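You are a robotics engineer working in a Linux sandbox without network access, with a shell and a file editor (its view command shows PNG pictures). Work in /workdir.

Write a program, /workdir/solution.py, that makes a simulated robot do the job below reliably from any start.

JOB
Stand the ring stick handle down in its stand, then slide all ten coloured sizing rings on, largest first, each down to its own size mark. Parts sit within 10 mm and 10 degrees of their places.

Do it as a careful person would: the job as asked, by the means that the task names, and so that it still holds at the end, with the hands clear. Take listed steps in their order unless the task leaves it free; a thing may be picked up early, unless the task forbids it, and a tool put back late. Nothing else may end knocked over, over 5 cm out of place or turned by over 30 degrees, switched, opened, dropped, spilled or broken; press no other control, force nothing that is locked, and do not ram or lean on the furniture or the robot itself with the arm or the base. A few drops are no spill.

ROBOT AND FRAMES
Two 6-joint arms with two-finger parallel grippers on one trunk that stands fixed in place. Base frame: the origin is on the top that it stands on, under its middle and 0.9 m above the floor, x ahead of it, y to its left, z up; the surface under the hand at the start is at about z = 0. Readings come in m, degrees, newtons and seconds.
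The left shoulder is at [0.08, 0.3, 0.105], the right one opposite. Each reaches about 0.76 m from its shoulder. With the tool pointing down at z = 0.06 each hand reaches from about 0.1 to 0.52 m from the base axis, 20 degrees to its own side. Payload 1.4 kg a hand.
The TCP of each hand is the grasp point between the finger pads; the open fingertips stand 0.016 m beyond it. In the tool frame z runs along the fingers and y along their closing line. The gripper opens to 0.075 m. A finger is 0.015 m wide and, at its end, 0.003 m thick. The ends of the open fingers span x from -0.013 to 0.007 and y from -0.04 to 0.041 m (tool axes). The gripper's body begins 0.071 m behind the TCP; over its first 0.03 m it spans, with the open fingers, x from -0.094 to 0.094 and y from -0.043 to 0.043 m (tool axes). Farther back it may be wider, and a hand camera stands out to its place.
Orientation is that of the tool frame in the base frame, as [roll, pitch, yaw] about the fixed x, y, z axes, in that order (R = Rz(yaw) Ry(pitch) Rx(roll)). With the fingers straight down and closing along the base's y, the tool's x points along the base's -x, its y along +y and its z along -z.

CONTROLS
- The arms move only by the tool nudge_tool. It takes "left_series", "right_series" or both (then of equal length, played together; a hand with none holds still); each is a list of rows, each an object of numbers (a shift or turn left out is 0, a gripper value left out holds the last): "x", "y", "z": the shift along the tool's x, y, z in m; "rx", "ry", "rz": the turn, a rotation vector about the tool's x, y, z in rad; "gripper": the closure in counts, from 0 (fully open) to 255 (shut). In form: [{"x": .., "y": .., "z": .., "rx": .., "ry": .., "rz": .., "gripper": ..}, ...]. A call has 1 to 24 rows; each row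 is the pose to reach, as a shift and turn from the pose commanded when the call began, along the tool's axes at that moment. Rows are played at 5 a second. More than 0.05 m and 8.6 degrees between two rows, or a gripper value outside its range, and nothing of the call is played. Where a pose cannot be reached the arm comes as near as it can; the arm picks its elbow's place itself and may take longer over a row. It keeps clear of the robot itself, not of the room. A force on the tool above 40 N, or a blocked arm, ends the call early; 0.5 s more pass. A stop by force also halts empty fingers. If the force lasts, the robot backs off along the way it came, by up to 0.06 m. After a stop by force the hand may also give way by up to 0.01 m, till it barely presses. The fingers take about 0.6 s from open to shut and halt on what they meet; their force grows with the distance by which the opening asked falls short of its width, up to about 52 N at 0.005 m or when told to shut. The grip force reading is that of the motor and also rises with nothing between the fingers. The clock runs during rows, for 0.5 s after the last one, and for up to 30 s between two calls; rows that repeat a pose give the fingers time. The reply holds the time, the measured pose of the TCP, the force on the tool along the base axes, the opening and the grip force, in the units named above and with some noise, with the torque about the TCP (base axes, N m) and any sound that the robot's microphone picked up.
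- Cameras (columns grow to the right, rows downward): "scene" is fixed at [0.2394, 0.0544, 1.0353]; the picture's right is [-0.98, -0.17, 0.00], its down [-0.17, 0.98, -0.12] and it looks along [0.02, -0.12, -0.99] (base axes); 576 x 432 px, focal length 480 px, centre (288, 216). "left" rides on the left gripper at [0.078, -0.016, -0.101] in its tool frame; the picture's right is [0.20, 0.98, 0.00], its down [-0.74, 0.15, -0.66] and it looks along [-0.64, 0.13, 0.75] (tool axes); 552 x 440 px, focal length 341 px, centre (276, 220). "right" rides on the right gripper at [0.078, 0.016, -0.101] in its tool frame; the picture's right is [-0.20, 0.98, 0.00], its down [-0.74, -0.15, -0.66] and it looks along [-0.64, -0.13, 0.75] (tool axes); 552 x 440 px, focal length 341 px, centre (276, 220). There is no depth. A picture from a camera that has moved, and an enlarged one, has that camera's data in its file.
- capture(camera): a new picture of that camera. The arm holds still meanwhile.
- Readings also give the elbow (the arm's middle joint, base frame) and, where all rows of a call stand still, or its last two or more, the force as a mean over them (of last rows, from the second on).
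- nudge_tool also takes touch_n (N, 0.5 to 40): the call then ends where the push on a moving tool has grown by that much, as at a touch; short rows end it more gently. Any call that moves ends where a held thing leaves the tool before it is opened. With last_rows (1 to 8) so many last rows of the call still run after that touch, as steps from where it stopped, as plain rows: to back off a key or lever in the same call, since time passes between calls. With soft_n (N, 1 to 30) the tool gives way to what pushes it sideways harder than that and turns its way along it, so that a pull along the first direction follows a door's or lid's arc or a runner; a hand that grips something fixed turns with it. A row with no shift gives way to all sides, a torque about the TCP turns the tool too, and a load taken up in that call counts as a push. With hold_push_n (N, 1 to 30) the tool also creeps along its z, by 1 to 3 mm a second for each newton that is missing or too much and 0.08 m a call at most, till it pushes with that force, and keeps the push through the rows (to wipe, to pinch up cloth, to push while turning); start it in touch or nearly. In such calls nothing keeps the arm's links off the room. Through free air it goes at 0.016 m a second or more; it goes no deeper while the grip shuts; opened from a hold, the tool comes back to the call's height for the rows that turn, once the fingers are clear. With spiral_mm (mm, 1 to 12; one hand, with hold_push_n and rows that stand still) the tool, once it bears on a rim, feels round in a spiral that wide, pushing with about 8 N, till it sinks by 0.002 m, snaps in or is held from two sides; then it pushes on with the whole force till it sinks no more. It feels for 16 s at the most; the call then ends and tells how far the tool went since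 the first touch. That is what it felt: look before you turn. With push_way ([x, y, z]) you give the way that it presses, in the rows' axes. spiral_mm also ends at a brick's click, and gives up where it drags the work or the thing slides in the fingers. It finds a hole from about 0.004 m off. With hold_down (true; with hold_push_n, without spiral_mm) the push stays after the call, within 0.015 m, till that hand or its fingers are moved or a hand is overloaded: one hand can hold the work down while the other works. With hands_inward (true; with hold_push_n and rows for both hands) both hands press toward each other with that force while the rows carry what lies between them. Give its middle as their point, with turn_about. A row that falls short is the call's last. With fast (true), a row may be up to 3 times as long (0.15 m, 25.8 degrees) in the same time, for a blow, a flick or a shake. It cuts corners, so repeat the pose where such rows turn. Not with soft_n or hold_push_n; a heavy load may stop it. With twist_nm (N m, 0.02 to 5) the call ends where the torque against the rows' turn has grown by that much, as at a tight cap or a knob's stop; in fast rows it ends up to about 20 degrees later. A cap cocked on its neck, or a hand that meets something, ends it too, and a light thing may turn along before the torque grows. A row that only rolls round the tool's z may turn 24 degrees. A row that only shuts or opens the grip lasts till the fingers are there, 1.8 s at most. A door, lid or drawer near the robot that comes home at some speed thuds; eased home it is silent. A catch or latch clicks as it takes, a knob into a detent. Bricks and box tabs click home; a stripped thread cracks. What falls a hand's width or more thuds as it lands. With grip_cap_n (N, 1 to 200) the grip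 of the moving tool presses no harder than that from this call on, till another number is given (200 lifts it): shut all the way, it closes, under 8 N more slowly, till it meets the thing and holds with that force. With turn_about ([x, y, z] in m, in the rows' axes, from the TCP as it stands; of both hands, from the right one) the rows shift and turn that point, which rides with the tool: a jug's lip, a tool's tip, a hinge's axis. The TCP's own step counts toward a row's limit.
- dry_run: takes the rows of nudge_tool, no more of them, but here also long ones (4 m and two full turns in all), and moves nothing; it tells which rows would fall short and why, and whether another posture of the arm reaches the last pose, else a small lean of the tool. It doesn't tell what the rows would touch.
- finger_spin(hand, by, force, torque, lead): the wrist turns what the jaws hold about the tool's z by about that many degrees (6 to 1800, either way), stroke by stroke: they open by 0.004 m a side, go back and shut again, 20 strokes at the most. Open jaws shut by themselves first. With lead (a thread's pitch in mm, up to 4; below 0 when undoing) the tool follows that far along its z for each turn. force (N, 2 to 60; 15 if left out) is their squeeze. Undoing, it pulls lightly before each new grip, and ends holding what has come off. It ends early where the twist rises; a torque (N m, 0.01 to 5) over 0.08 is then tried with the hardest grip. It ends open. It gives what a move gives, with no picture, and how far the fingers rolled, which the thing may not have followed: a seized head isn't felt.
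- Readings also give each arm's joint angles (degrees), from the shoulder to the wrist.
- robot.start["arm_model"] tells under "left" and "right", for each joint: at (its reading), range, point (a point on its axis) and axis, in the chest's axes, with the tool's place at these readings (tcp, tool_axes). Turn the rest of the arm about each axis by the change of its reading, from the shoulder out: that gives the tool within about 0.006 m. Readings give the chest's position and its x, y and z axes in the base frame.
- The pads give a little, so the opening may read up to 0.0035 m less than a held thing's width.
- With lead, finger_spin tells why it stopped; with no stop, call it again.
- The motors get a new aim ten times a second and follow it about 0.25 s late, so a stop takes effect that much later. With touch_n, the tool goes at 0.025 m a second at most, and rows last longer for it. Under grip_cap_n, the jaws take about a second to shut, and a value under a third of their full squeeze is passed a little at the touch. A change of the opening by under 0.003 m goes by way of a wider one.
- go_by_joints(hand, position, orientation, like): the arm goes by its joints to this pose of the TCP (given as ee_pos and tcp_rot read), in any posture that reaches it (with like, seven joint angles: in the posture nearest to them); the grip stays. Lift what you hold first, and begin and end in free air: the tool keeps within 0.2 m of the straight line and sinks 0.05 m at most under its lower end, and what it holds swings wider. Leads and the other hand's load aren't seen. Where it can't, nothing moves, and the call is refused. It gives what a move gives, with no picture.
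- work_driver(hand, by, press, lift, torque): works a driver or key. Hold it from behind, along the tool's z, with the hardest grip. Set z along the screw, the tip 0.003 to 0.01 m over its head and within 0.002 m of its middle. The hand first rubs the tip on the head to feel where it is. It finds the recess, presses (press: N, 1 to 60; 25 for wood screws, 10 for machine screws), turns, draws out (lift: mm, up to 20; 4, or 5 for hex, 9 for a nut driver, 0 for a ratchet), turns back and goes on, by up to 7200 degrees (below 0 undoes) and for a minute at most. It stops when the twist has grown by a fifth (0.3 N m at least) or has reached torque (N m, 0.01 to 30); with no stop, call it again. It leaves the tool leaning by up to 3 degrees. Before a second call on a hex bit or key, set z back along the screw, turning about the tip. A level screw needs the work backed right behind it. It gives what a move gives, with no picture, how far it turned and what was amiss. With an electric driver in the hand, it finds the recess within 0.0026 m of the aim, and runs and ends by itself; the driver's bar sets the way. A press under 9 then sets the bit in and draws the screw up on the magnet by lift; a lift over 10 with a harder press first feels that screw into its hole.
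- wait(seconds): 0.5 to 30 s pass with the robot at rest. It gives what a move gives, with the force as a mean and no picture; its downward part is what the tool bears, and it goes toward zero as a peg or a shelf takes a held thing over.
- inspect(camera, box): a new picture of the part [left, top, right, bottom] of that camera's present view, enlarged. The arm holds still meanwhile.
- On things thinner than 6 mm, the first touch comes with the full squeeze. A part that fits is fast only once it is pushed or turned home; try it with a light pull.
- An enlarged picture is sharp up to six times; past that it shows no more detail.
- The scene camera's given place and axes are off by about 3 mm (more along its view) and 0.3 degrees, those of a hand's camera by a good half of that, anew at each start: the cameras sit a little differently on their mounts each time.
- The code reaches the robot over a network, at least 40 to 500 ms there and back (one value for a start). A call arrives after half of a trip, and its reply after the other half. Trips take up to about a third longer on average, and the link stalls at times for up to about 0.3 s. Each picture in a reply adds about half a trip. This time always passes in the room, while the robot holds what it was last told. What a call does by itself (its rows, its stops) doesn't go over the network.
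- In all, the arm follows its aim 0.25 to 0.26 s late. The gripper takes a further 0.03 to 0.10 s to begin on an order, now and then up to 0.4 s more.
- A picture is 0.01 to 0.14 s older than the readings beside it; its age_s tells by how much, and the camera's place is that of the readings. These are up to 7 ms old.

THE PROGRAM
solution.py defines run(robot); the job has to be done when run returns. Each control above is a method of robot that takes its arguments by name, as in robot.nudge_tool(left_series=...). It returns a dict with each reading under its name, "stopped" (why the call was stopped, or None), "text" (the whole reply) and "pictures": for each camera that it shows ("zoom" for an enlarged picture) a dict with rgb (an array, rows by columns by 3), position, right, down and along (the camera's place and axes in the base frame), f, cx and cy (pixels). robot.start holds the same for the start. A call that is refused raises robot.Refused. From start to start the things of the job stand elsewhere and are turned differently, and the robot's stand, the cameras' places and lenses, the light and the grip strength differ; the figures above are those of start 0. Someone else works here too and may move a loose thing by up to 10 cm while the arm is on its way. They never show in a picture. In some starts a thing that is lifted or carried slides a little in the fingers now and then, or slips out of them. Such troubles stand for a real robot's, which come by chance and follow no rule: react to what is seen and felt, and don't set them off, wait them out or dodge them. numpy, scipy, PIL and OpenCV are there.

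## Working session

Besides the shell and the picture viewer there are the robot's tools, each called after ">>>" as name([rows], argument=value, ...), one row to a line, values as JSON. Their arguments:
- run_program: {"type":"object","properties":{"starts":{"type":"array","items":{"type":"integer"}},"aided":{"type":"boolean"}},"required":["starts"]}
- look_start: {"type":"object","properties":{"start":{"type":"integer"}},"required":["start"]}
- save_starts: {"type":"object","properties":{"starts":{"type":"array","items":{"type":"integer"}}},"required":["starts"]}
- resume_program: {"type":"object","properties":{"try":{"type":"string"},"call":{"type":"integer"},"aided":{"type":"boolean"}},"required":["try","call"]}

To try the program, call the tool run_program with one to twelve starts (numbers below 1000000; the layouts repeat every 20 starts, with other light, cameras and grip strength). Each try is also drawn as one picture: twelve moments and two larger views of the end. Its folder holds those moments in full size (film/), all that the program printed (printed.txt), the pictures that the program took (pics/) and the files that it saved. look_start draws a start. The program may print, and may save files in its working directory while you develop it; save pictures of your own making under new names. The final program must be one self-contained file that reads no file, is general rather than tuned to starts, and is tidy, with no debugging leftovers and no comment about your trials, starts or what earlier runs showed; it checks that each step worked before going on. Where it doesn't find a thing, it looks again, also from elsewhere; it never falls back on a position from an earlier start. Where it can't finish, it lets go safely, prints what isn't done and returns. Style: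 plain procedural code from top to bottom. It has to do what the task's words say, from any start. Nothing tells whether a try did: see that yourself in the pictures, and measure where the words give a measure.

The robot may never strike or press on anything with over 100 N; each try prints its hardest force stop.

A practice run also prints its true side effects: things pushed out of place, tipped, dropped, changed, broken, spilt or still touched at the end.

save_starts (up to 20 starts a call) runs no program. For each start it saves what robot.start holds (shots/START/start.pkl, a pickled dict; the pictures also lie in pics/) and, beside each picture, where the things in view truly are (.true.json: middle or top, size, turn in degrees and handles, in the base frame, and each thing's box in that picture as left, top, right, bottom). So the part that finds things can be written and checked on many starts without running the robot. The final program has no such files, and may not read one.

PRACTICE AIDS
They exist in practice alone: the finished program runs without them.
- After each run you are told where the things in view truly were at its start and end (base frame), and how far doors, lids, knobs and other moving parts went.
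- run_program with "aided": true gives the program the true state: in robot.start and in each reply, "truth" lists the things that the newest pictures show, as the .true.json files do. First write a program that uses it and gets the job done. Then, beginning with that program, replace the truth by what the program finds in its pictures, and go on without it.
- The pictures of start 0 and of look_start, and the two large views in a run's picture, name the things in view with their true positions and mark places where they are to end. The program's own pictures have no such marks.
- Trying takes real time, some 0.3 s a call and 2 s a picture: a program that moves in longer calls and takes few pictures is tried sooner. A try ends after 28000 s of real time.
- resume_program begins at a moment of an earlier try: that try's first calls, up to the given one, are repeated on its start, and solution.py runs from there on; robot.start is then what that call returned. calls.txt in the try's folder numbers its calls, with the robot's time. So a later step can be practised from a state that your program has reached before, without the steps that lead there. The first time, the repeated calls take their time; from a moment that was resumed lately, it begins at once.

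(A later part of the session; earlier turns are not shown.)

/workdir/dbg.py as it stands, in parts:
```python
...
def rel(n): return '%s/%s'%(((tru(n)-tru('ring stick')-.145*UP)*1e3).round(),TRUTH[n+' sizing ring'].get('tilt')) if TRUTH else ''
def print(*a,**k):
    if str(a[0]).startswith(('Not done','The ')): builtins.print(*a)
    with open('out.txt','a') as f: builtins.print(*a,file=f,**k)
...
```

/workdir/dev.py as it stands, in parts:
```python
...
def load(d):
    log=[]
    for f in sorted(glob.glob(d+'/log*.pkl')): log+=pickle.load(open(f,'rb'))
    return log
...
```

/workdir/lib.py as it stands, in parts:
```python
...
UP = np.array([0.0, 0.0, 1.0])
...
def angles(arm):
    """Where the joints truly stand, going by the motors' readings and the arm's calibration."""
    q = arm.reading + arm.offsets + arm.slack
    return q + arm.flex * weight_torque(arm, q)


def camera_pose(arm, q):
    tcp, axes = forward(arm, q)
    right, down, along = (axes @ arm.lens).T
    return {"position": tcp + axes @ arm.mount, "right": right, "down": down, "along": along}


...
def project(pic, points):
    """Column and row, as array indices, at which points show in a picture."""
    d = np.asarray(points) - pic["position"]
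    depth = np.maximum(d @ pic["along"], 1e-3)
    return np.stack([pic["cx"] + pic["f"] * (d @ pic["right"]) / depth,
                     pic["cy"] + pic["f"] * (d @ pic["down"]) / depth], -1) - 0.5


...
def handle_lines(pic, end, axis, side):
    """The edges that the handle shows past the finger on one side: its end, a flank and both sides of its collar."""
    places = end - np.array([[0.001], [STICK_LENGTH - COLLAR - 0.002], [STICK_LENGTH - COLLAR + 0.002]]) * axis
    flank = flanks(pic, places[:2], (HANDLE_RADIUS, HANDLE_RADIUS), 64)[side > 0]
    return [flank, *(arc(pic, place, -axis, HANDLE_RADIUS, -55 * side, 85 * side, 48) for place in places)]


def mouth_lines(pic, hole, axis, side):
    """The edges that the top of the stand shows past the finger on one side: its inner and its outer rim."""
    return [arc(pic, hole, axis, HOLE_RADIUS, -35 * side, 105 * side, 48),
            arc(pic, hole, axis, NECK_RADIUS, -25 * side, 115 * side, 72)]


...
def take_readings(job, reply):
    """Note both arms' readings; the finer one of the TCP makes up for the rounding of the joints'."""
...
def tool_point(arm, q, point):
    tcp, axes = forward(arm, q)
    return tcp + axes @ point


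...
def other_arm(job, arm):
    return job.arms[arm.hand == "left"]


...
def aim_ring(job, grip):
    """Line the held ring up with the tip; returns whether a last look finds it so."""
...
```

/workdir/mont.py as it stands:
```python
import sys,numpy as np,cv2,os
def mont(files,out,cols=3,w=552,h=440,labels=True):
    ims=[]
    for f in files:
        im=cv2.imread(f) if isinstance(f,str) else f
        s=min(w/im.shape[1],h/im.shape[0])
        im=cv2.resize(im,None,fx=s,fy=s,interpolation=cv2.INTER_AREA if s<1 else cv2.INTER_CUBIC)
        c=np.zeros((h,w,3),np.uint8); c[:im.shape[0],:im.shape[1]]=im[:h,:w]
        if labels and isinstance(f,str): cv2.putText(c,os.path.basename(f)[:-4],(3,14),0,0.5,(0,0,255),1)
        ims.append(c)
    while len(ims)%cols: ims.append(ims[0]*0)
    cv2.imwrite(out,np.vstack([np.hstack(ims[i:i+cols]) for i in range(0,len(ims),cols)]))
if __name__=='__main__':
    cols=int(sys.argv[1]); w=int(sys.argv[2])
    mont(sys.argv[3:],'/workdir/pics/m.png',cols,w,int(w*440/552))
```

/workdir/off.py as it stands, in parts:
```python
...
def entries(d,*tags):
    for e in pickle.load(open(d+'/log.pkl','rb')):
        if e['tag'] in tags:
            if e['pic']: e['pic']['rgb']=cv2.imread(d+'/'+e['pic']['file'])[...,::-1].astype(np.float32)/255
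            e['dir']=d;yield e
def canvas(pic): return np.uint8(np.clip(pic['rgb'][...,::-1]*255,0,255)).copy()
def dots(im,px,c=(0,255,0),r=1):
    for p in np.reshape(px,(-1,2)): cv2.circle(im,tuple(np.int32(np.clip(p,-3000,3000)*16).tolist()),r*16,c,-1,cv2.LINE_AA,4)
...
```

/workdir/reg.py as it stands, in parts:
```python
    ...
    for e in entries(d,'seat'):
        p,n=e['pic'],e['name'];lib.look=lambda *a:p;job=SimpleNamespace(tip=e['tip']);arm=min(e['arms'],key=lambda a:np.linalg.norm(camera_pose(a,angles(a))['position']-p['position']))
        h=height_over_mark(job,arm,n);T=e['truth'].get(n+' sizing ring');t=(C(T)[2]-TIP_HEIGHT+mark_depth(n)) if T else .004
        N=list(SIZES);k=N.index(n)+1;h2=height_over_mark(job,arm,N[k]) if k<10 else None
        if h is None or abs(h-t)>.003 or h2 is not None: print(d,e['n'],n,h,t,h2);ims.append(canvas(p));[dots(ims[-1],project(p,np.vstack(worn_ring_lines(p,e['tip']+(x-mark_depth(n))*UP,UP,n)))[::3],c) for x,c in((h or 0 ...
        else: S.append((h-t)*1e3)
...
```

```bash
cd /workdir; sh brief.sh runs/022_start*; tail -22 runs/022_start53/out.txt | cut -c1-220
```

```text
runs/022_start48 SURVEY SURVEY 
 stick@124r32 c0.75 hhh sink0 hh sink-4 hhh sink-15 sink-23 sink-39 sink-44 
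 blue@180l45/8 H.78 ssss on-9 low8 seat8.0 
 orange@219r45/1 H.75 ss on-11 low14 seat2.0 
 green@252l45/58 
 green@256l40/68 H.65 ss on-14 low10 seat4.1 
 pink@291l45/0 H.68 ss on-14 low6 seat4.7 
 black@330l45/0 H.72 sss on-16 low13 seat3.4 
 red@368r45/0 H.76 ss on-8 low16 seat3.1 
 white@403l45/0 H.67 sss on-15 low22 seat6.5 
 purple@450l45/0 H.79 ss on-14 low19 seat2.7 
 yellow@488l45/0 H.74 s <STOPPED 516 stopped in row 1 (left hand): the held thing left the tool; the commanded pose is now the measured> <SOUND 516 heard: thud> ... SURVEY 
 yellow@548l45/0 H.64 ss on-9 low12 seat3.9 
 teal@586r45/0 H.79 ss on-14 low7 seat4.8 <END [7, 3, 4, 5, 4, 5, 3, 4, 4, 6]>
runs/022_start49 SURVEY SURVEY 
 stick@123r32 c0.61 hhhh sink-13 sink-23 sink-38 sink-49 
 blue@162l45/0 H.81 s on-9 low16 seat3.8 
 orange@190r45/0 H.77 sss on-14 low11 seat1.2 
 green@225r45/0 H.71 ss on-12 low15 seat0.6 
 pink@259r45/0 H.68 sss on-12 low17 seat2.4 
 black@294l45/0 H.65 ss on-11 low19 seat7.3 
 red@329l45/0 H.78 ss on-14 low22 seat3.9 
 white@367l45/39 H.68 ss on-9 low13 seat4.8 
 purple@398l45/0 H.82 sss on-9 low18 seat3.2 
 yellow@443r45/0 H.76 sss on-13 low14 seat4.1 
 teal@476r45/8 H.71 sss on-9 low8 seat3.1 <END [3, 3, 3, 4, 5, 4, 4, 3, 4, 5]>
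runs/022_start50 SURVEY SURVEY 
 stick@123r32 c0.78 hhh sink-14 sink-24 sink-36 sink-48 
 blue@152l45/44 H.78 ssss on-14 low17 seat2.3 
 orange@193r45/10 H.73 sss on-11 low15 seat4.7 
 green@226r40/10 H.67 sss on-9 low14 seat3.4 
 pink@263r45/8 H.84 ss on-13 low16 seat3.4 
 black@297r45/0 H.76 sss on-9 low17 seat4.1 
 red@335r45/20 H.81 s on-9 low18 seat3.0 
 white@362r45/0 H.74 sss on-11 low18 seat3.4 
 purple@402r45/0 H.75 ss on-12 low10 seat5.2 
 yellow@433r45/0 H.71 ss on-9 low14 seat4.6 
 teal@471l45/42 H.8 ssss on-6 low12 seat4.2 <END [3, 3, 4, 3, 4, 4, 3, 5, 4, 5]>
runs/022_start51 SURVEY SURVEY 
 stick@123l32 c0.78 hhh sink-4 hhh sink0 hhh sink-1 hhh sink-1 hhh sink-14 sink-24 sink-38 sink-47 
 blue@209l45/3 NOROUTE 
 blue@210l40/5 H.72 ss on-11 low13 seat1.6 
 orange@244l45/0 H.68 ss on-12 low16 seat1.1 
 green@275l45/20 H.7 ss on-10 low13 seat3.9 
 pink@309l45/8 H.71 ss on-11 low10 seat3.4 
 black@341l40/16 H.75 ss on-12 low19 seat1.4 
 red@371l45/0 H.71 ss on-9 low17 seat2.4 
 white@403l45/0 H.73 ss on-10 low16 seat1.6 
 purple@439l45/0 H.81 sss on-9 low11 seat5.5 
 yellow@476l45/0 H.76 sss on-11 low12 seat4.4 
 teal@514l45/0 H.82 sss on-12 low9 seat4.6 <END [4, 3, 5, 5, 3, 4, 3, 7, 5, 5]>
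runs/022_start52 SURVEY SURVEY 
 stick@124r32 c0.76 hhh sink-15 sink-24 sink-38 sink-50 
 blue@151r45/0 H.74 sss on-9 low13 seat3.5 
 orange@191r45/0 H.75 ss on-11 low9 seat3.9 
 green@223r45/3 H.75 ss on-10 low15 seat2.9 
 pink@254r45/0 H.77 ss on-11 low12 seat4.4 
 black@287r45/8 H.64 ss on-10 low15 seat2.3 
 red@321l45/13 H.8 ss on-10 low12 seat4.8 
 white@355r45/0 H.68 sss on-8 low16 seat4.3 
 purple@392r45/0 H.78 ss on-11 low12 seat4.9 
 yellow@426r45/0 H.77 sss on-11 low12 seat6.0 
 teal@466l45/5 H.82 sss on-8 low8 seat5.0 <END [4, 3, 3, 4, 3, 5, 4, 5, 6, 6]>
runs/022_start53 SURVEY SURVEY 
 stick@123l32 c0.78 hhhh sink-14 sink-21 sink-35 sink-47 
 blue@160l45/0 H.74 ss on-11 low10 seat5.2 
 orange@193l40/2 H.69 s on-11 low11 seat4.0 
 green@223l45/0 H.75 sss on-11 low11 seat2.3 
 pink@258l45/3 H.63 sss on-13 low12 seat3.4 
 black@296l45/12 H.74 ss on-8 low11 seat4.8 
 red@328l45/0 H.72 sss on-12 low14 seat3.2 
 white@367l45/3 H.73 sss on-12 low15 seat4.4 
 purple@401l45/12 H.45 
 purple@411l45/12 H.48 
 purple@421l45/12 H.42 
 purple@431l45/12 H.45 
 purple@441l45/12 H.48 
 purple@451l45/12 H.46 
 purple@461l45/12 H.44 
 purple@471l45/12 H.48 
 purple@481l45/12 H.45 
 purple@491l45/12 H.46 <Not done: these rings are not at their marks: purple, yellow, teal> <END [5, 4, 4, 4, 4, 4, 4, -209, -220, -239]>
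== purple 451 left 45 12 [ 46.  -8. 140.  11.  54. -43.] 45
   hover 455 0.46 [-0.1 -3.9  2.2] 3.0 paint 0.49
tip 0.95 [-0.008 -0.001  0.   ]
ring purple 0.68 [ 0.014 -0.003  0.001]
== purple 461 left 45 12 [ 46.  -8. 140.  11.  54. -43.] 45
   hover 465 0.44 [ 0.3 -4.8  1.8] 4.0 paint 0.5
tip 0.95 [0.003 0.003 0.   ]
ring purple 0.69 [-0.    -0.017  0.009]
== purple 471 left 45 12 [ 46.  -8. 140.  11.  54. -43.] 45
   hover 475 0.48 [1.3 2.1 4.3] 4.0 paint 0.48
tip 0.95 [-0.005 -0.     0.   ]
ring purple 0.69 [-0.001  0.008 -0.004]
== purple 481 left 45 12 [ 46.  -8. 140.  11.  54. -43.] 45
   hover 485 0.45 [ 0.  -4.1  2.3] 4.0 paint 0.49
tip 0.95 [ 0.007 -0.003  0.   ]
ring purple 0.69 [-0.005  0.     0.   ]
== purple 491 left 45 12 [ 46.  -8. 140.  11.  54. -43.] 45
   hover 495 0.46 [ 0.1 -3.   2.5] 3.0 paint 0.51
tip 0.95 [-0.008  0.002  0.   ]
Not done: these rings are not at their marks: purple, yellow, teal
cpu 69.269209124
END [5, 4, 4, 4, 4, 4, 4, -209, -220, -239]
```

```bash
cd /workdir && grep -A26 '== yellow 488' runs/022_start48/out.txt | cut -c1-200; grep -B1 -A70 '== stick' runs/022_start51/out.txt | grep -v ' tap' | cut -c1-200 | head -48; grep '^tip' runs/022_start48/out.txt | head -3; grep survey runs/022_start48/out.txt | cut -c1-60
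```

```text
== yellow 488 left 45 0 [69. 63. 39. 31. 89.  1.] 45
   hover 492 0.74 [-1.4  1.9 -0.8] 1.0 paint 0.87
         tap [ 0.   -0.    0.    0.58 -0.33  0.  ] [ 0.    0.    0.    2.64 -1.86  0.  ] [ 0.03  0.24 -0.75  0.94 -0.31  0.  ]
      line_up [4.8 2.4 0.7]
   touch [-3.3  0.1 -4.7]
   width -0.0011
   held 0.73 [ 4.5 -0.1  2.1] 0.7 paint 0.89
   sight 504 [0.73 0.6  0.85 0.67] [-6.5 -0.9  9.3] true [-7.  0.  9.]/0 tip [ 2.4 -0.5 -2.2] discord 1.4
   STOPPED 516 stopped in row 1 (left hand): the held thing left the tool; the commanded pose is now the measured one
   SOUND 516 heard: thud
      line_up [7.  3.5 3.3 3.2 3.2 3.1 3.1 3.1 3.1 3.1 2.8 3. ]
   seat 0 [0.] [-178.  -49. -298.]/0 0
   seat 0 [0.] [-178.  -49. -298.]/0 0
   seat 0 [0.] [-178.  -49. -298.]/0 0
tip 0.9 [-0.005  0.026  0.   ]
survey 548 2 {'yellow': 0.9, 'teal': 0.86, 'stand': 0.25, 'stick': 0.25}
== yellow 548 left 45 0 [ 70.   2. 136.  -7.  89.   0.] 45
   hover 552 0.64 [-1.7  2.7  0.6] 1.0 paint 0.87
         tap [-0.   -0.    0.    0.56  0.38 -0.05] [ 0.    0.    0.    2.59  2.   -1.23] [ 0.04  0.08 -0.09  0.28  0.03 -0.11]
         tap [-0.   -0.    0.    0.42  0.41 -0.05] [ 0.    0.    0.    2.66  2.81 -1.16] [-0.05 -0.02  0.01  0.61  0.18 -0.09]
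         tap [-0.    0.    0.   -0.19  0.24 -0.  ] [ 0.    0.    0.   -1.67  2.73  0.  ] [ 0.01 -0.01 -0.01  0.    0.39  0.  ]
      line_up [2.2 1.9 1.  0.7]
   touch [-0.4 -1.3 -1.5]
   width -0.0009
   held 0.73 [1.2 0.1 1.2] 0.9 paint 0.86
   sight 564 [0.73 0.75 0.89 0.75] [-1.1  1.2 12.3] true [-2.  1. 13.]/0 tip [0.4 0.1 0.1] discord -0.3
         tap [ 0.  -0.   0.  -0.7 -0.   0. ] [ 0.    0.    0.   -2.93  0.    0.  ] [ 0.09  0.02 -0.05 -0.45  0.1  -0.  ]
survey 121 2 {'blue': 0.83, 'orange': 0.8, 'green': 0.72, 'pink': 0.9, 'black': 0.49, 'red': 0.75, 'white': 0.95, 'purple': 0.79, 'yellow': 0.9, 'teal': 0.87, 'stand': 0.91, 'stick': 0.82}
== stick 123 left 32 [ 30.  41.  76.  34. 105.  26.] True
   collar 126 0.78 [-1.969  0.846  1.29 ]
      line_up [2.  0.1]
   handle 135 [0.74 0.61] [-0.1 -1.1 -3.3] 1.1 [-0.9  2.8  0. ] [0.089, 0.379] 0.084
   handle 137 [0.75 0.64] [-0.1 -0.   0.3] 0.1 [-0.9  3.1  0. ] [0.08, 0.371] 0.075
      line_up [2.  0.7 0.8 1.  0.8 1.1 1.  0.3]
   handle 145 [0.75 0.65] [-0.   0.4  1.5] 0.1 [-0.7  3.6  0. ] [0.079, 0.37] 0.076
      line_up [0.3]
   sink 0.017 [ 3.845 -3.41  -4.3  ]
   handle 150 [0.76 0.63] [ 0.  -0.5 -3.2] 0.3 [-1.3  2.3 -2.8] [0.09, 0.381] 0.084
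   handle 152 [0.76 0.62] [-0.   0.2  1.3] 0.1 [-0.7  2.4 -2.8] [0.079, 0.37] 0.074
      line_up [3.5 1.3 1.1 0.8 0.6 0.6 0.2]
   handle 159 [0.75 0.62] [-0.   0.5  2.4] 0.1 [-0.8  2.4 -2.8] [0.079, 0.37] 0.077
      line_up [0.6]
   sink 0.017 [ 4.917 -4.597 -0.846]
   handle 164 [0.74 0.62] [-0.1  0.  -0.6] 0.1 [-0.8  2.5 -2.1] [0.089, 0.38] 0.086
   handle 166 [0.75 0.63] [-0.  -0.1 -0.5] 0.0 [-0.7  2.7 -2.1] [0.076, 0.367] 0.072
      line_up [3.9 0.9 0.8 0.8 0.6 0.2]
   handle 172 [0.74 0.63] [-0.   0.2  1. ] 0.1 [-0.7  2.5 -2.1] [0.075, 0.366] 0.073
      line_up [0.3]
   sink 0.017 [ 4.11  -4.086 -1.836]
   handle 177 [0.74 0.58] [-0.   0.1 -0.2] 0.1 [-0.5  4.7 -2.5] [0.087, 0.378] 0.084
   handle 179 [0.75 0.6 ] [-0.1  0.1  0.4] 0.0 [-0.7  2.4 -2.5] [0.073, 0.364] 0.071
      line_up [1.4 0.8 1.5 1.  0.4]
   handle 184 [0.74 0.69] [-0. -0.  0.] 0.0 [-0.9  2.4 -2.5] [0.074, 0.365] 0.071
      line_up [0.5]
   sink 0.017 [ 3.532 -4.374 -1.512]
   handle 189 [0.74 0.63] [-0.  -0.3 -2.1] 0.2 [-0.6  4.2 -2.5] [0.089, 0.38] 0.084
   handle 191 [0.77 0.59] [-0.   0.1  0.4] 0.0 [-1.   1.8 -2.5] [0.077, 0.368] 0.072
      line_up [3.  0.9 1.2 1.6 1.3 0.2]
   handle 197 [0.74 0.66] [-0.   0.5  2.6] 0.2 [-1.   2.6 -2.5] [0.077, 0.368] 0.076
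      line_up [0.7]
   sink 0.017 [  1.224   0.989 -14.398]
   sink 0.026 [  0.717   0.758 -24.143]
   sink 0.04 [  1.106   0.914 -38.461]
   sink 0.058 [  2.806  -1.938 -47.756]
tip 0.91 [0.135 1.078 0.   ]
tip 0.91 [0.004 0.007 0.   ]
ring blue 0.83 [0.048 0.019 0.   ]
== blue 209 left 45 3 [ 21.   7. 130.  -4.  99.   9.] 45
   no route left [-85. -25.  96.  80.  90.  -0.] [ 21.358   6.7   129.515  -4.303  98.689   9.434]
== blue 210 left 40 5 [ 21.   9. 124.   4.  97.  10.] 39
   hover 214 0.72 [ 0.7 -2.2 -0.8] 2.0 paint 0.68
      line_up [3.8 1.5 0.8]
tip 0.89 [0.382 0.85  0.   ]
tip 0.91 [-0.   -0.02  0.  ]
tip 0.9 [-0.125  0.156  0.   ]
survey 21 2 {'blue': 0.78, 'orange': 0.82, 'green': 0.69, 'p
survey 122 2 {'blue': 0.79, 'orange': 0.82, 'green': 0.7, 'p
survey 548 2 {'yellow': 0.9, 'teal': 0.86, 'stand': 0.25, 's
```

```bash
cd /workdir && cat > hh.py <<'E'
from off import *
import sys
ims=[]
for e in entries(sys.argv[1],'handle'):
    p=e['pic'];arm=min(e['arms'],key=lambda a:np.linalg.norm(camera_pose(a,angles(a))['position']-p['position']));end,way,hole=e['fit']
    im=canvas(dict(p,rgb=p['rgb']**.6));dots(im,project(p,np.vstack(handle_lines(p,end,way,arm.side)))[::3]);dots(im,project(p,np.vstack(mouth_lines(p,hole,UP,arm.side)))[::3],(0,0,255))
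    im=cv2.getRectSubPix(im,(330,330),tuple(project(p,end)));cv2.putText(im,str(e['n']),(5,25),0,.8,(255,255,0),2);ims.append(im)
a=int(sys.argv[2]) if len(sys.argv)>2 else 0
mont.mont(ims[a:a+15],'pics/m.png',5,384,384)
E
python3 hh.py runs/022_start51
```

```text
(no output)
```

View /workdir/pics/m.png

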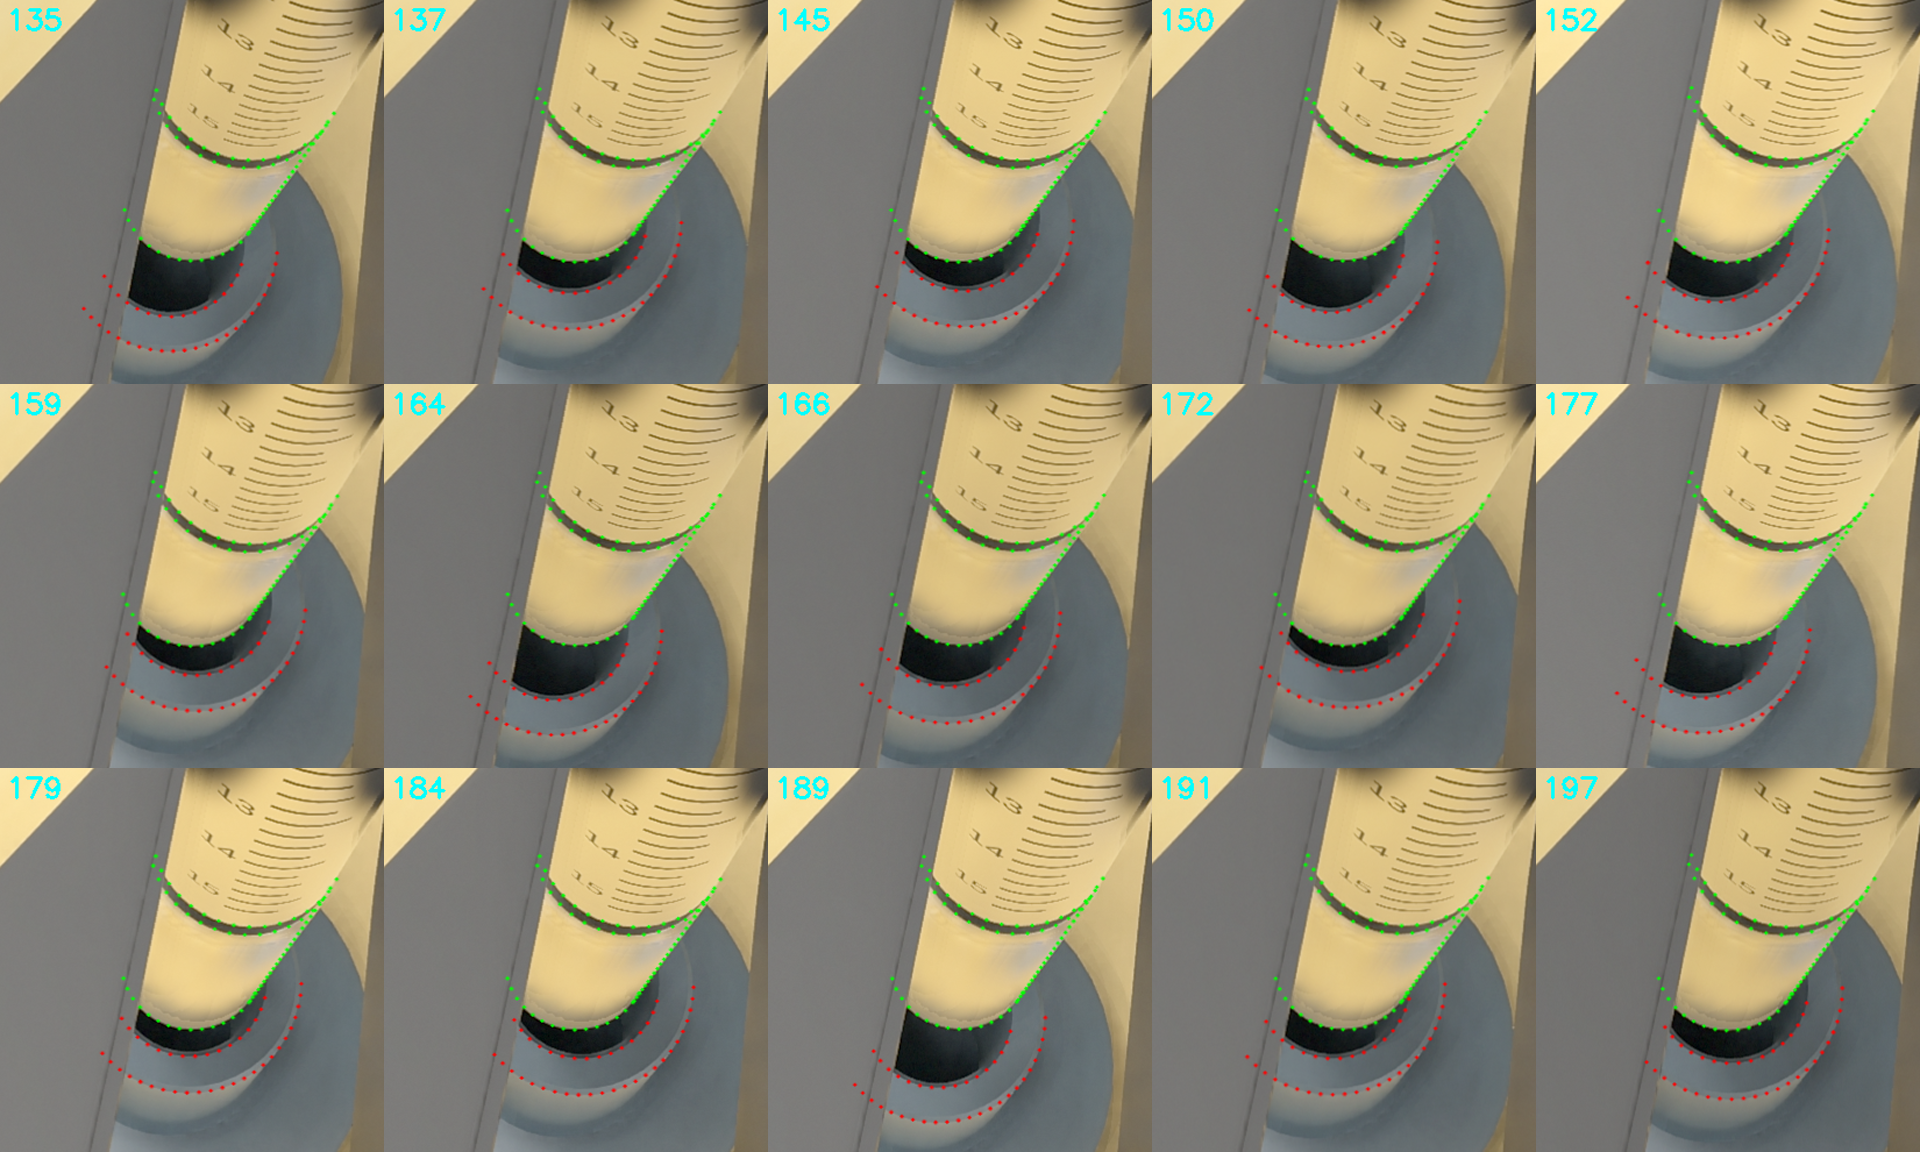

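```bash
cd /workdir && cat > mkres.py <<'E'
# python3 mkres.py RUNDIR CALL body.py : solution.py that restores the job as logged at that call
import sys,pickle,glob,re,base64,zlib
d,n,body=sys.argv[1],int(sys.argv[2]),open(sys.argv[3]).read()
E=[e for e in pickle.load(open(d+'/log.pkl','rb')) if e['n']<=n][-4:]
js=sorted((int(re.findall(r'job(\d+)',f)[0]),f) for f in glob.glob(d+'/job*.pk'));j=pickle.load(open(([f for k,f in js if k<=n] or [js[0][1]])[-1],'rb'))
blob=base64.b64encode(zlib.compress(pickle.dumps((j,E)))).decode()
open('solution.py','w').write(open('lib.py').read()+open('dbg.py').read()+f'''
import base64,zlib
def real_run(robot):
    j,E=pickle.loads(zlib.decompress(base64.b64decode({blob!r})));e=E[-1]
    robot.n={n};robot.start=dict(robot.start,pictures=j['robot']['pictures']);job=SimpleNamespace(**dict(j,robot=robot,arms=e['arms'],stand=e['stand'],tip=e['tip']))
    if 'left_width' in robot.start: take_readings(job,robot.start)
    body(job,E)
'''+body)
E
cat > b1.py <<'E'
def body(job,E):
    global play
    g=E[-2]['grip'];g.arm=arm=job.arms[g.arm.hand=='right'];p0=play
    def play(job,a,c,pace=1.0):
        b=a.reading;r=p0(job,a,c,pace);job.robot.capture(camera=other_arm(job,arm).hand)
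        print('   play',job.robot.n,len(c),'cmd',(c[-2]-b).round(2),'moved',(a.reading-b).round(2),'ring',((tool_point(a,angles(a),g.hold)-job.tip)*1e3).round(1),rel(g.name),a.width,'trim',a.trim[:,2].round(2));return r
    print(arm.reading,arm.trim)
    print(aim_ring(job,g))
E
python3 mkres.py runs/022_start48 504 b1.py
```

```text
(no output)
```

>>> resume_program(try="022_start48", call=504, aided=true)

```text
start 48: the program ran to its end; ended at 1046 s after 27 calls; force stops 0; side effects: none; picture: runs/023_start48/film.png
truly, at the start (base frame, m): ring stick stand middle [0.309, 0.027, 0.03], turned 129.0 degrees; ring stick middle [0.437, -0.086, 0.01], turned 90.0 degrees; black sizing ring middle [0.289, 0.127, 0.004], turned 15.0 degrees; blue sizing ring middle [0.201, -0.146, 0.01], turned -67.0 degrees; purple sizing ring middle [0.407, 0.071, 0.004], turned -107.0 degrees; green sizing ring middle [0.409, 0.013, 0.004], turned -109.0 degrees; teal sizing ring middle [0.264, 0.202, 0.004], turned -112.0 degrees; white sizing ring middle [0.19, -0.059, 0.004], turned 123.0 degrees; orange sizing ring middle [0.307, -0.197, 0.004], turned -148.0 degrees; yellow sizing ring middle [0.268, -0.312, 0.004], turned 47.0 degrees; red sizing ring middle [0.373, -0.135, 0.004], turned 22.0 degrees; pink sizing ring middle [0.359, -0.198, 0.004], turned -112.0 degrees; brass wire spool middle [0.452, 0.32, 0.011], turned -90.0 degrees; wire nippers handle middle [0.505, 0.226, 0.007], turned to 20.0 degrees (shut 20.0, open 0.0); wrapped bead ring middle [0.405, 0.437, 0.004], turned -90.0 degrees; wire tail middle [0.431, 0.428, 0.0], turned -90.0 degrees
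truly, at the end (base frame, m): ring stick stand middle [0.35, -0.017, 0.03], turned 128.0 degrees; ring stick middle [0.35, -0.017, 0.157], turned -115.0 degrees; black sizing ring middle [0.35, -0.016, 0.18], turned -2.0 degrees; blue sizing ring middle [0.35, -0.016, 0.129], turned -40.0 degrees; purple sizing ring middle [0.35, -0.016, 0.22], turned -122.0 degrees; green sizing ring middle [0.35, -0.017, 0.153], turned -32.0 degrees; teal sizing ring middle [0.264, 0.202, 0.004], turned -112.0 degrees; white sizing ring middle [0.35, -0.016, 0.206], turned 148.0 degrees; orange sizing ring middle [0.35, -0.017, 0.138], turned -122.0 degrees; yellow sizing ring middle [0.37, -0.091, 0.004], turned -155.0 degrees; red sizing ring middle [0.35, -0.016, 0.194], turned 43.0 degrees; pink sizing ring middle [0.35, -0.016, 0.167], turned -92.0 degrees; ring size board middle [0.176, -0.215, 0.003], turned -90.0 degrees; ring size board middle [0.176, 0.115, 0.003], turned -90.0 degrees; threaded bead middle [0.547, -0.144, 0.003], turned -8.0 degrees; wire nippers middle [0.525, 0.195, 0.007], turned -142.0 degrees
truly, parts that move: wire nippers handle turns from 20 (shut) to 0 (open) degrees: 20 at the start, 20 to 20 on the way, 20 at the end; chain-nose pliers handle turns from 34 (shut) to 0 (open) degrees: 34 at the start, 34 to 34 on the way, 34 at the end
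```

```bash
cd /workdir && cat runs/023*/out.txt | cut -c1-220
```

```text
[45.294 22.566 36.01  81.041 89.002  0.499] [[ 0.274  0.179 -0.7    0.359  0.082  0.535]
 [-0.124 -0.089 -0.7    0.581 -0.678 -0.416]]
   held 0.73 [ 4.5 -0.1  2.1] 0.8 paint 0.87
   sight 506 [0.73 0.59 0.84 0.66] [-6.5 -0.9  9.3] true [-7.  0.  9.]/0 tip [ 2.4 -0.5 -2.1] discord 1.4
   play 508 7 cmd [-0.9   2.21 -2.81  0.41 -0.27  0.06] moved [-0.29  0.42 -0.41 -0.24 -0.    0.  ] ring [-3.  -1.3  9.1] [-3.  0.  9.]/0 0.0181 trim [-0.7 -0.7]
   play 510 6 cmd [-0.72  1.81 -2.08  0.45 -0.28  0.06] moved [-0.09 -0.18  0.41 -0.21 -0.    0.1 ] ring [-2.7 -0.8  8.7] [-3.  0.  9.]/0 0.0181 trim [-0.7 -0.7]
   play 512 6 cmd [-0.65  1.83 -2.11  0.45 -0.29  0.06] moved [-0.04  0.11  0.06  0.04  0.02 -0.  ] ring [-2.3 -0.6  7.4] [-3.  0.  7.]/0 0.0181 trim [-0.7 -0.7]
   play 514 3 cmd [ 0.02  0.13 -0.7  -1.94  2.11 -1.25] moved [ 0.11 -0.22  0.93 -0.94  0.4  -0.1 ] ring [ 0.1 -1.1  6.1] [ 0. -1.  6.]/0 0.0181 trim [-0.7 -0.7]
         tap [-0.    0.    0.   -0.49  0.55 -0.08] [ 0.    0.    0.   -2.41  2.41 -1.31] [ 0.11 -0.22  0.93 -0.94  0.4  -0.1 ]
   play 516 7 cmd [ 0.01  0.13 -3.11  0.47 -0.3   0.06] moved [ 0.06  0.02 -0.31 -0.03 -0.03  0.11] ring [ 0.3 -1.6  7.8] [ 0. -1.  7.]/0 0.0181 trim [-0.7 -0.7]
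   play 518 3 cmd [ 0.02  0.13 -0.7   2.19  1.33  0.06] moved [ 0.06  0.06 -0.04  0.08  0.12 -0.  ] ring [ 0.3 -1.4  7.3] [ 0. -1.  7.]/0 0.0181 trim [-0.7 -0.7]
         tap [-0.    0.   -0.    0.22  0.24 -0.  ] [0.   0.   0.   1.72 1.63 0.  ] [ 0.06  0.06 -0.04  0.08  0.12 -0.  ]
   play 520 3 cmd [ 0.02  0.13 -0.7   2.37  1.41  0.06] moved [ 0.   -0.1   0.45 -0.04  0.1  -0.1 ] ring [ 0.2 -0.7  5.6] [0. 0. 6.]/1 0.0181 trim [-0.7 -0.7]
         tap [-0.   -0.   -0.    0.21  0.2  -0.  ] [0.   0.   0.   1.9  1.71 0.  ] [ 0.   -0.1   0.45 -0.04  0.1  -0.1 ]
   play 522 7 cmd [-0.08  0.13 -3.18  0.47 -0.3   0.06] moved [-0.05  0.06 -0.4  -0.05 -0.08  0.09] ring [ 0.5 -1.5  7.6] [0. 0. 7.]/1 0.0181 trim [-0.7 -0.7]
   play 524 3 cmd [ 0.02  0.13 -0.7   2.26  1.2   0.06] moved [-0.04  0.02 -0.01  0.07  0.08  0.01] ring [ 0.5 -1.2  7.3] [0. 0. 7.]/1 0.0181 trim [-0.7 -0.7]
         tap [-0.    0.   -0.    0.24  0.18 -0.  ] [0.   0.   0.   1.79 1.5  0.  ] [-0.04  0.02 -0.01  0.07  0.08  0.01]
   play 526 3 cmd [ 0.02  0.13 -0.7   2.42  1.21  0.06] moved [ 0.02 -0.26  0.74 -0.21 -0.01  0.  ] ring [ 0.  -0.7  5.5] [0. 0. 4.]/1 0.0181 trim [-0.7 -0.7]
         tap [-0.    0.   -0.    0.21  0.12 -0.  ] [0.   0.   0.   1.95 1.51 0.  ] [ 0.02 -0.26  0.74 -0.21 -0.01  0.  ]
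   STOPPED 527 stopped in row 7 (left hand): the held thing left the tool; the commanded pose is now the measured one
   SOUND 527 heard: thud
   play 529 7 cmd [-0.01  0.13 -3.2   0.47 -0.3   0.06] moved [-0.04  0.29 -1.23  0.26  0.02 -0.1 ] ring [ 0.8 -1.3  9.7] [  20.  -74. -298.]/0 0.0006 trim [-0.7 -0.7]
   play 531 3 cmd [ 0.02  0.13 -0.7   2.14  0.96  0.06] moved [-0.05  0.17 -0.38  0.75 -0.08  0.09] ring [-0.9 -0.2  8.7] [  20.  -74. -298.]/0 0.0006 trim [-0.7 -0.7]
         tap [-0.    0.   -0.    0.19  0.09 -0.  ] [0.   0.   0.   1.67 1.26 0.  ] [-0.05  0.17 -0.38  0.75 -0.08  0.09]
      line_up [7.  3.6 3.2 2.7 0.9 1.2 1.  0.5 1.1 0.9 0.6 0.8]
False
cpu 1.37607014
END [8, 3, 5, 5, 4, 5, 3, 4, -226, -239]
```

```bash
cd /workdir && sed -n '504p;516p' runs/022_start48/calls.txt; tail -6 runs/023*/calls.txt; sed -i 's/    print(aim_ring(job,g))/    anchor(job,arm);arm.trim*=0;swing(job,arm,g.hold,job.tip[2]+.02,ELBOW,.3);print(aim_ring(job,g))\n    for i in range(6): swing(job,arm,g.hold,job.tip[2]+.02+.01*(i%2),ELBOW,.3)/' b1.py; python3 mkres.py runs/022_start48 504 b1.py; python3 - <<'E'
from off import *
for d in sorted(glob.glob('runs/022*')):
    L=[e for e in pickle.load(open(d+'/log.pkl','rb')) if e['tag']=='hover']
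    print(d,' '.join('%s%s'%(e['hand'][0],e['arms'][e['hand']=='right'].trim.mean(0)[1:3].round(1)) for e in L))
E
```

```text
504 1022.7 s inspect
516 1043.3 s nudge_tool
526 1041.1 s capture
527 1043.2 s nudge_tool
528 1044.0 s go_by_joints
529 1044.2 s capture
530 1045.4 s nudge_tool
531 1045.5 s capture
runs/022_start48 l[-0.  -0.3] r[-0.  -0.2] l[-0.  -0.4] l[ 0.2 -0.6] l[ 0.2 -0.7] r[ 0.  -0.4] l[ 0.2 -0.6] l[ 0.3 -0.6] l[ 0.1 -0.6] l[ 0.  -0.4] r[ 0.1 -0.4]
runs/022_start49 l[-0.1  0. ] r[ 0.  -0.3] r[-0.1 -0.3] r[-0.2 -0.3] l[-0.2 -0. ] l[-0.2 -0.1] l[-0.2  0. ] l[-0.2 -0.1] r[-0.  -0.2] r[-0.1 -0.1]
runs/022_start50 l[-0.1 -0.1] r[-0. -0.] r[-0.2 -0.1] r[-0.2 -0. ] r[-0.2  0. ] r[-0.1 -0.1] r[-0.2 -0.2] r[-0.2 -0.1] r[-0.1 -0.3] l[-0.1 -0.2]
runs/022_start51 l[-0.1 -0.2] l[-0.1 -0.4] l[-0.1 -0.3] l[ 0.  -0.4] l[-0.  -0.4] l[-0.1 -0.4] l[-0.1 -0.3] l[-0.1 -0.3] l[-0.1 -0.3] l[-0.1 -0.4]
runs/022_start52 r[-0.1 -0.1] r[-0.2 -0.2] r[ 0.  -0.3] r[-0.1 -0.2] r[-0.1 -0.3] l[-0.1 -0. ] r[-0.  -0.2] r[-0.1 -0.3] r[-0.1 -0.3] l[-0.1  0. ]
runs/022_start53 l[-0.  -0.1] l[ 0.  -0.1] l[-0.  -0.2] l[-0.1 -0.1] l[ 0.  -0.1] l[-0.1  0. ] l[-0.2  0. ] l[-0.1  0.1] l[-0.1  0.1] l[-0.1  0.1] l[0.  0.1] l[0.1 0. ] l[0.1 0.1] l[0.1 0.1] l[0.1 0. ] l[ 0.1 -0. ] l[ 0.2 -0. ]
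```

>>> resume_program(try="022_start48", call=504, aided=true)

```text
start 48: the program ran to its end; ended at 1055 s after 38 calls; force stops 0; side effects: none; picture: runs/024_start48/film.png
truly, at the start (base frame, m): ring stick stand middle [0.309, 0.027, 0.03], turned 129.0 degrees; ring stick middle [0.437, -0.086, 0.01], turned 90.0 degrees; black sizing ring middle [0.289, 0.127, 0.004], turned 15.0 degrees; blue sizing ring middle [0.201, -0.146, 0.01], turned -67.0 degrees; purple sizing ring middle [0.407, 0.071, 0.004], turned -107.0 degrees; green sizing ring middle [0.409, 0.013, 0.004], turned -109.0 degrees; teal sizing ring middle [0.264, 0.202, 0.004], turned -112.0 degrees; white sizing ring middle [0.19, -0.059, 0.004], turned 123.0 degrees; orange sizing ring middle [0.307, -0.197, 0.004], turned -148.0 degrees; yellow sizing ring middle [0.268, -0.312, 0.004], turned 47.0 degrees; red sizing ring middle [0.373, -0.135, 0.004], turned 22.0 degrees; pink sizing ring middle [0.359, -0.198, 0.004], turned -112.0 degrees; brass wire spool middle [0.452, 0.32, 0.011], turned -90.0 degrees; wire nippers handle middle [0.505, 0.226, 0.007], turned to 20.0 degrees (shut 20.0, open 0.0); wrapped bead ring middle [0.405, 0.437, 0.004], turned -90.0 degrees; wire tail middle [0.431, 0.428, 0.0], turned -90.0 degrees
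truly, at the end (base frame, m): ring stick stand middle [0.35, -0.017, 0.03], turned 128.0 degrees; ring stick middle [0.35, -0.017, 0.157], turned -115.0 degrees; black sizing ring middle [0.35, -0.017, 0.18], turned -2.0 degrees; blue sizing ring middle [0.35, -0.016, 0.129], turned -40.0 degrees; purple sizing ring middle [0.35, -0.016, 0.22], turned -122.0 degrees; green sizing ring middle [0.35, -0.017, 0.153], turned -32.0 degrees; teal sizing ring middle [0.264, 0.202, 0.004], turned -112.0 degrees; white sizing ring middle [0.35, -0.016, 0.206], turned 148.0 degrees; orange sizing ring middle [0.35, -0.017, 0.138], turned -122.0 degrees; yellow sizing ring middle [0.316, 0.108, 0.004], turned 75.0 degrees; red sizing ring middle [0.35, -0.016, 0.194], turned 43.0 degrees; pink sizing ring middle [0.35, -0.016, 0.167], turned -92.0 degrees; ring size board middle [0.176, -0.215, 0.003], turned -90.0 degrees; ring size board middle [0.176, 0.115, 0.003], turned -90.0 degrees; threaded bead middle [0.547, -0.144, 0.003], turned -8.0 degrees; brass wire middle [0.525, -0.23, 0.001]
truly, parts that move: wire nippers handle turns from 20 (shut) to 0 (open) degrees: 20 at the start, 20 to 20 on the way, 20 at the end
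```

```bash
cd /workdir && cat runs/024*/out.txt | cut -c1-220
```

```text
[45.295 22.573 36.017 81.047 89.002  0.499] [[ 0.274  0.179 -0.7    0.359  0.082  0.535]
 [-0.124 -0.089 -0.7    0.581 -0.678 -0.416]]
   play 507 7 cmd [ 0.    0.   -2.13 -0.    0.    0.  ] moved [ 0.08  0.08 -1.05  0.11 -0.03  0.01] ring [-3.2 -2.5 17.7] [-7. -1. 14.]/1 0.0178 trim [-0. -0.]
   held 0.7 [ 4.6 -0.1  2.2] 1.8 paint 0.87
   sight 509 [0.7  0.73 0.85 0.64] [-6.  -1.3 14. ] true [-7. -1. 14.]/1 tip [ 2.  -0.4 -0.6] discord -1.4
   play 511 7 cmd [-1.33  2.3  -2.2  -0.07  0.02 -0.  ] moved [-0.65  0.66 -0.97  0.24  0.12  0.09] ring [-1.7  0.  14. ] [-1.  2. 14.]/1 0.0178 trim [-0.08 -0.  ]
   play 513 3 cmd [-0.03  0.05 -0.09 -2.93  1.79  0.  ] moved [-0.02 -0.17  0.2  -0.53  0.21 -0.  ] ring [-0.2 -0.3 15.4] [ 0.  1. 15.]/1 0.0178 trim [-0.17 -0.  ]
         tap [-0.  -0.   0.  -0.7  0.3 -0. ] [ 0.    0.    0.   -2.93  1.79  0.  ] [-0.02 -0.17  0.2  -0.53  0.21 -0.  ]
   play 515 3 cmd [-0.03  0.05 -0.09 -2.55  1.38  0.  ] moved [-0.1  -0.07  0.23 -0.39 -0.    0.  ] ring [ 1.1 -0.5 15.7] [ 1.  0. 16.]/1 0.0178 trim [-0.17 -0.  ]
         tap [-0.   -0.    0.   -0.44  0.08 -0.  ] [ 0.    0.    0.   -2.55  1.38  0.  ] [-0.1  -0.07  0.23 -0.39 -0.    0.  ]
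   play 517 3 cmd [-0.03  0.05 -0.09 -1.86 -1.33  0.  ] moved [-0.11  0.11 -0.23  0.13 -0.09 -0.  ] ring [ 1.5 -0.1 15.8] [ 1.  0. 16.]/1 0.0178 trim [-0.17 -0.  ]
         tap [ 0.   -0.    0.   -0.14 -0.12  0.  ] [ 0.    0.    0.   -1.86 -1.33  0.  ] [-0.11  0.11 -0.23  0.13 -0.09 -0.  ]
   play 519 3 cmd [-0.03  0.05 -0.09 -2.43 -1.76  0.  ] moved [ 0.    0.15 -0.29 -0.12 -0.1   0.  ] ring [ 2.1 -1.1 16.6] [ 1.  0. 16.]/2 0.0178 trim [-0.17 -0.  ]
         tap [ 0.    0.    0.   -0.12 -0.27  0.  ] [ 0.    0.    0.   -2.43 -1.76  0.  ] [ 0.    0.15 -0.29 -0.12 -0.1   0.  ]
   play 521 3 cmd [-0.03  0.05 -0.09  1.65 -1.81  0.  ] moved [ 0.02 -0.1   0.21 -0.08 -0.21  0.  ] ring [ 1.5 -1.5 16.3] [ 1. -1. 16.]/2 0.0178 trim [-0.17 -0.  ]
         tap [ 0.   -0.   -0.    0.19 -0.19  0.  ] [ 0.    0.    0.    1.65 -1.81  0.  ] [ 0.02 -0.1   0.21 -0.08 -0.21  0.  ]
   play 523 3 cmd [-0.03  0.05 -0.09  2.11  0.    0.  ] moved [ 0.02 -0.06  0.1   0.37 -0.01  0.  ] ring [ 0.3 -0.3 15.3] [ 0.  1. 15.]/1 0.0178 trim [-0.17 -0.  ]
         tap [ 0.    0.   -0.    0.13 -0.    0.  ] [0.   0.   0.   2.11 0.   0.  ] [ 0.02 -0.06  0.1   0.37 -0.01  0.  ]
   play 525 3 cmd [-0.03  0.05 -0.09 -2.92  0.    0.  ] moved [-0.04  0.02 -0.11 -0.45  0.02 -0.  ] ring [ 1.6 -1.6 16.9] [ 1. -1. 17.]/2 0.0178 trim [-0.17 -0.  ]
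         tap [ 0.   -0.    0.   -0.32 -0.    0.  ] [ 0.    0.    0.   -2.92  0.    0.  ] [-0.04  0.02 -0.11 -0.45  0.02 -0.  ]
   play 527 3 cmd [-0.03  0.05 -0.09  1.82  0.    0.  ] moved [-0.    0.16 -0.25  0.43  0.   -0.  ] ring [ 1.  -0.9 16. ] [ 0.  0. 16.]/1 0.0178 trim [-0.17 -0.  ]
         tap [ 0.    0.   -0.    0.16 -0.    0.  ] [0.   0.   0.   1.82 0.   0.  ] [-0.    0.16 -0.25  0.43  0.   -0.  ]
      line_up [7.  2.9 1.6 0.7 1.1 1.  0.5 1.1 0.6 0.2]
   held 0.72 [ 0.5 -0.1 -0.8] 0.9 paint 0.89
   sight 529 [0.72 0.64 0.84 0.6 ] [ 1.  -0.6 15.2] true [ 0.  0. 16.]/1 tip [ 1.8 -0.5 -0.4] discord -0.1
      line_up [0.5]
True
   STOPPED 530 stopped in row 6 (left hand): the held thing left the tool; the commanded pose is now the measured one
   SOUND 530 heard: thud
   play 532 6 cmd [ 0.07  0.05 -1.85  0.   -0.    0.  ] moved [ 0.04  0.05 -1.41  0.02 -0.12  0.  ] ring [ 1.3 -1.5 22.7] [ -34.  125. -298.]/0 0.0 trim [-0.17 -0.  ]
   play 534 7 cmd [ 0.03  0.05 -2.29 -0.    0.    0.  ] moved [-0.03  0.22 -1.64  0.23 -0.09  0.1 ] ring [ 1.4 -2.3 29.6] [ -34.  125. -298.]/0 0.0 trim [-0.17 -0.  ]
   play 536 7 cmd [ 0.06  0.05  2.52  0.02 -0.    0.  ] moved [ 0.07 -0.42  3.17 -0.43  0.07 -0.09] ring [ 0.8 -1.  16.1] [ -34.  125. -298.]/0 0.0 trim [-0.07  0.  ]
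   play 538 7 cmd [-0.01  0.05 -3.36 -0.01  0.    0.  ] moved [-0.13  0.46 -2.44  0.43 -0.09  0.1 ] ring [ 1.6 -1.9 25.2] [ -34.  125. -298.]/0 0.0 trim [-0.07 -0.44]
   play 540 6 cmd [ 0.07  0.05  1.3   0.02 -0.    0.  ] moved [ 0.08 -0.14  1.17 -0.11  0.11 -0.1 ] ring [ 1.5 -1.1 20. ] [ -34.  125. -298.]/0 0.0 trim [-0.08 -0.44]
   play 542 7 cmd [-0.01  0.05 -2.67 -0.01  0.    0.  ] moved [-0.   -0.24 -0.79 -0.26  0.    0.1 ] ring [ 1.6 -1.5 26.9] [ -34.  125. -298.]/0 0.0 trim [-0.08 -0.51]
cpu 1.742188168
END [8, 3, 5, 5, 4, 5, 3, 4, -226, -239]
```

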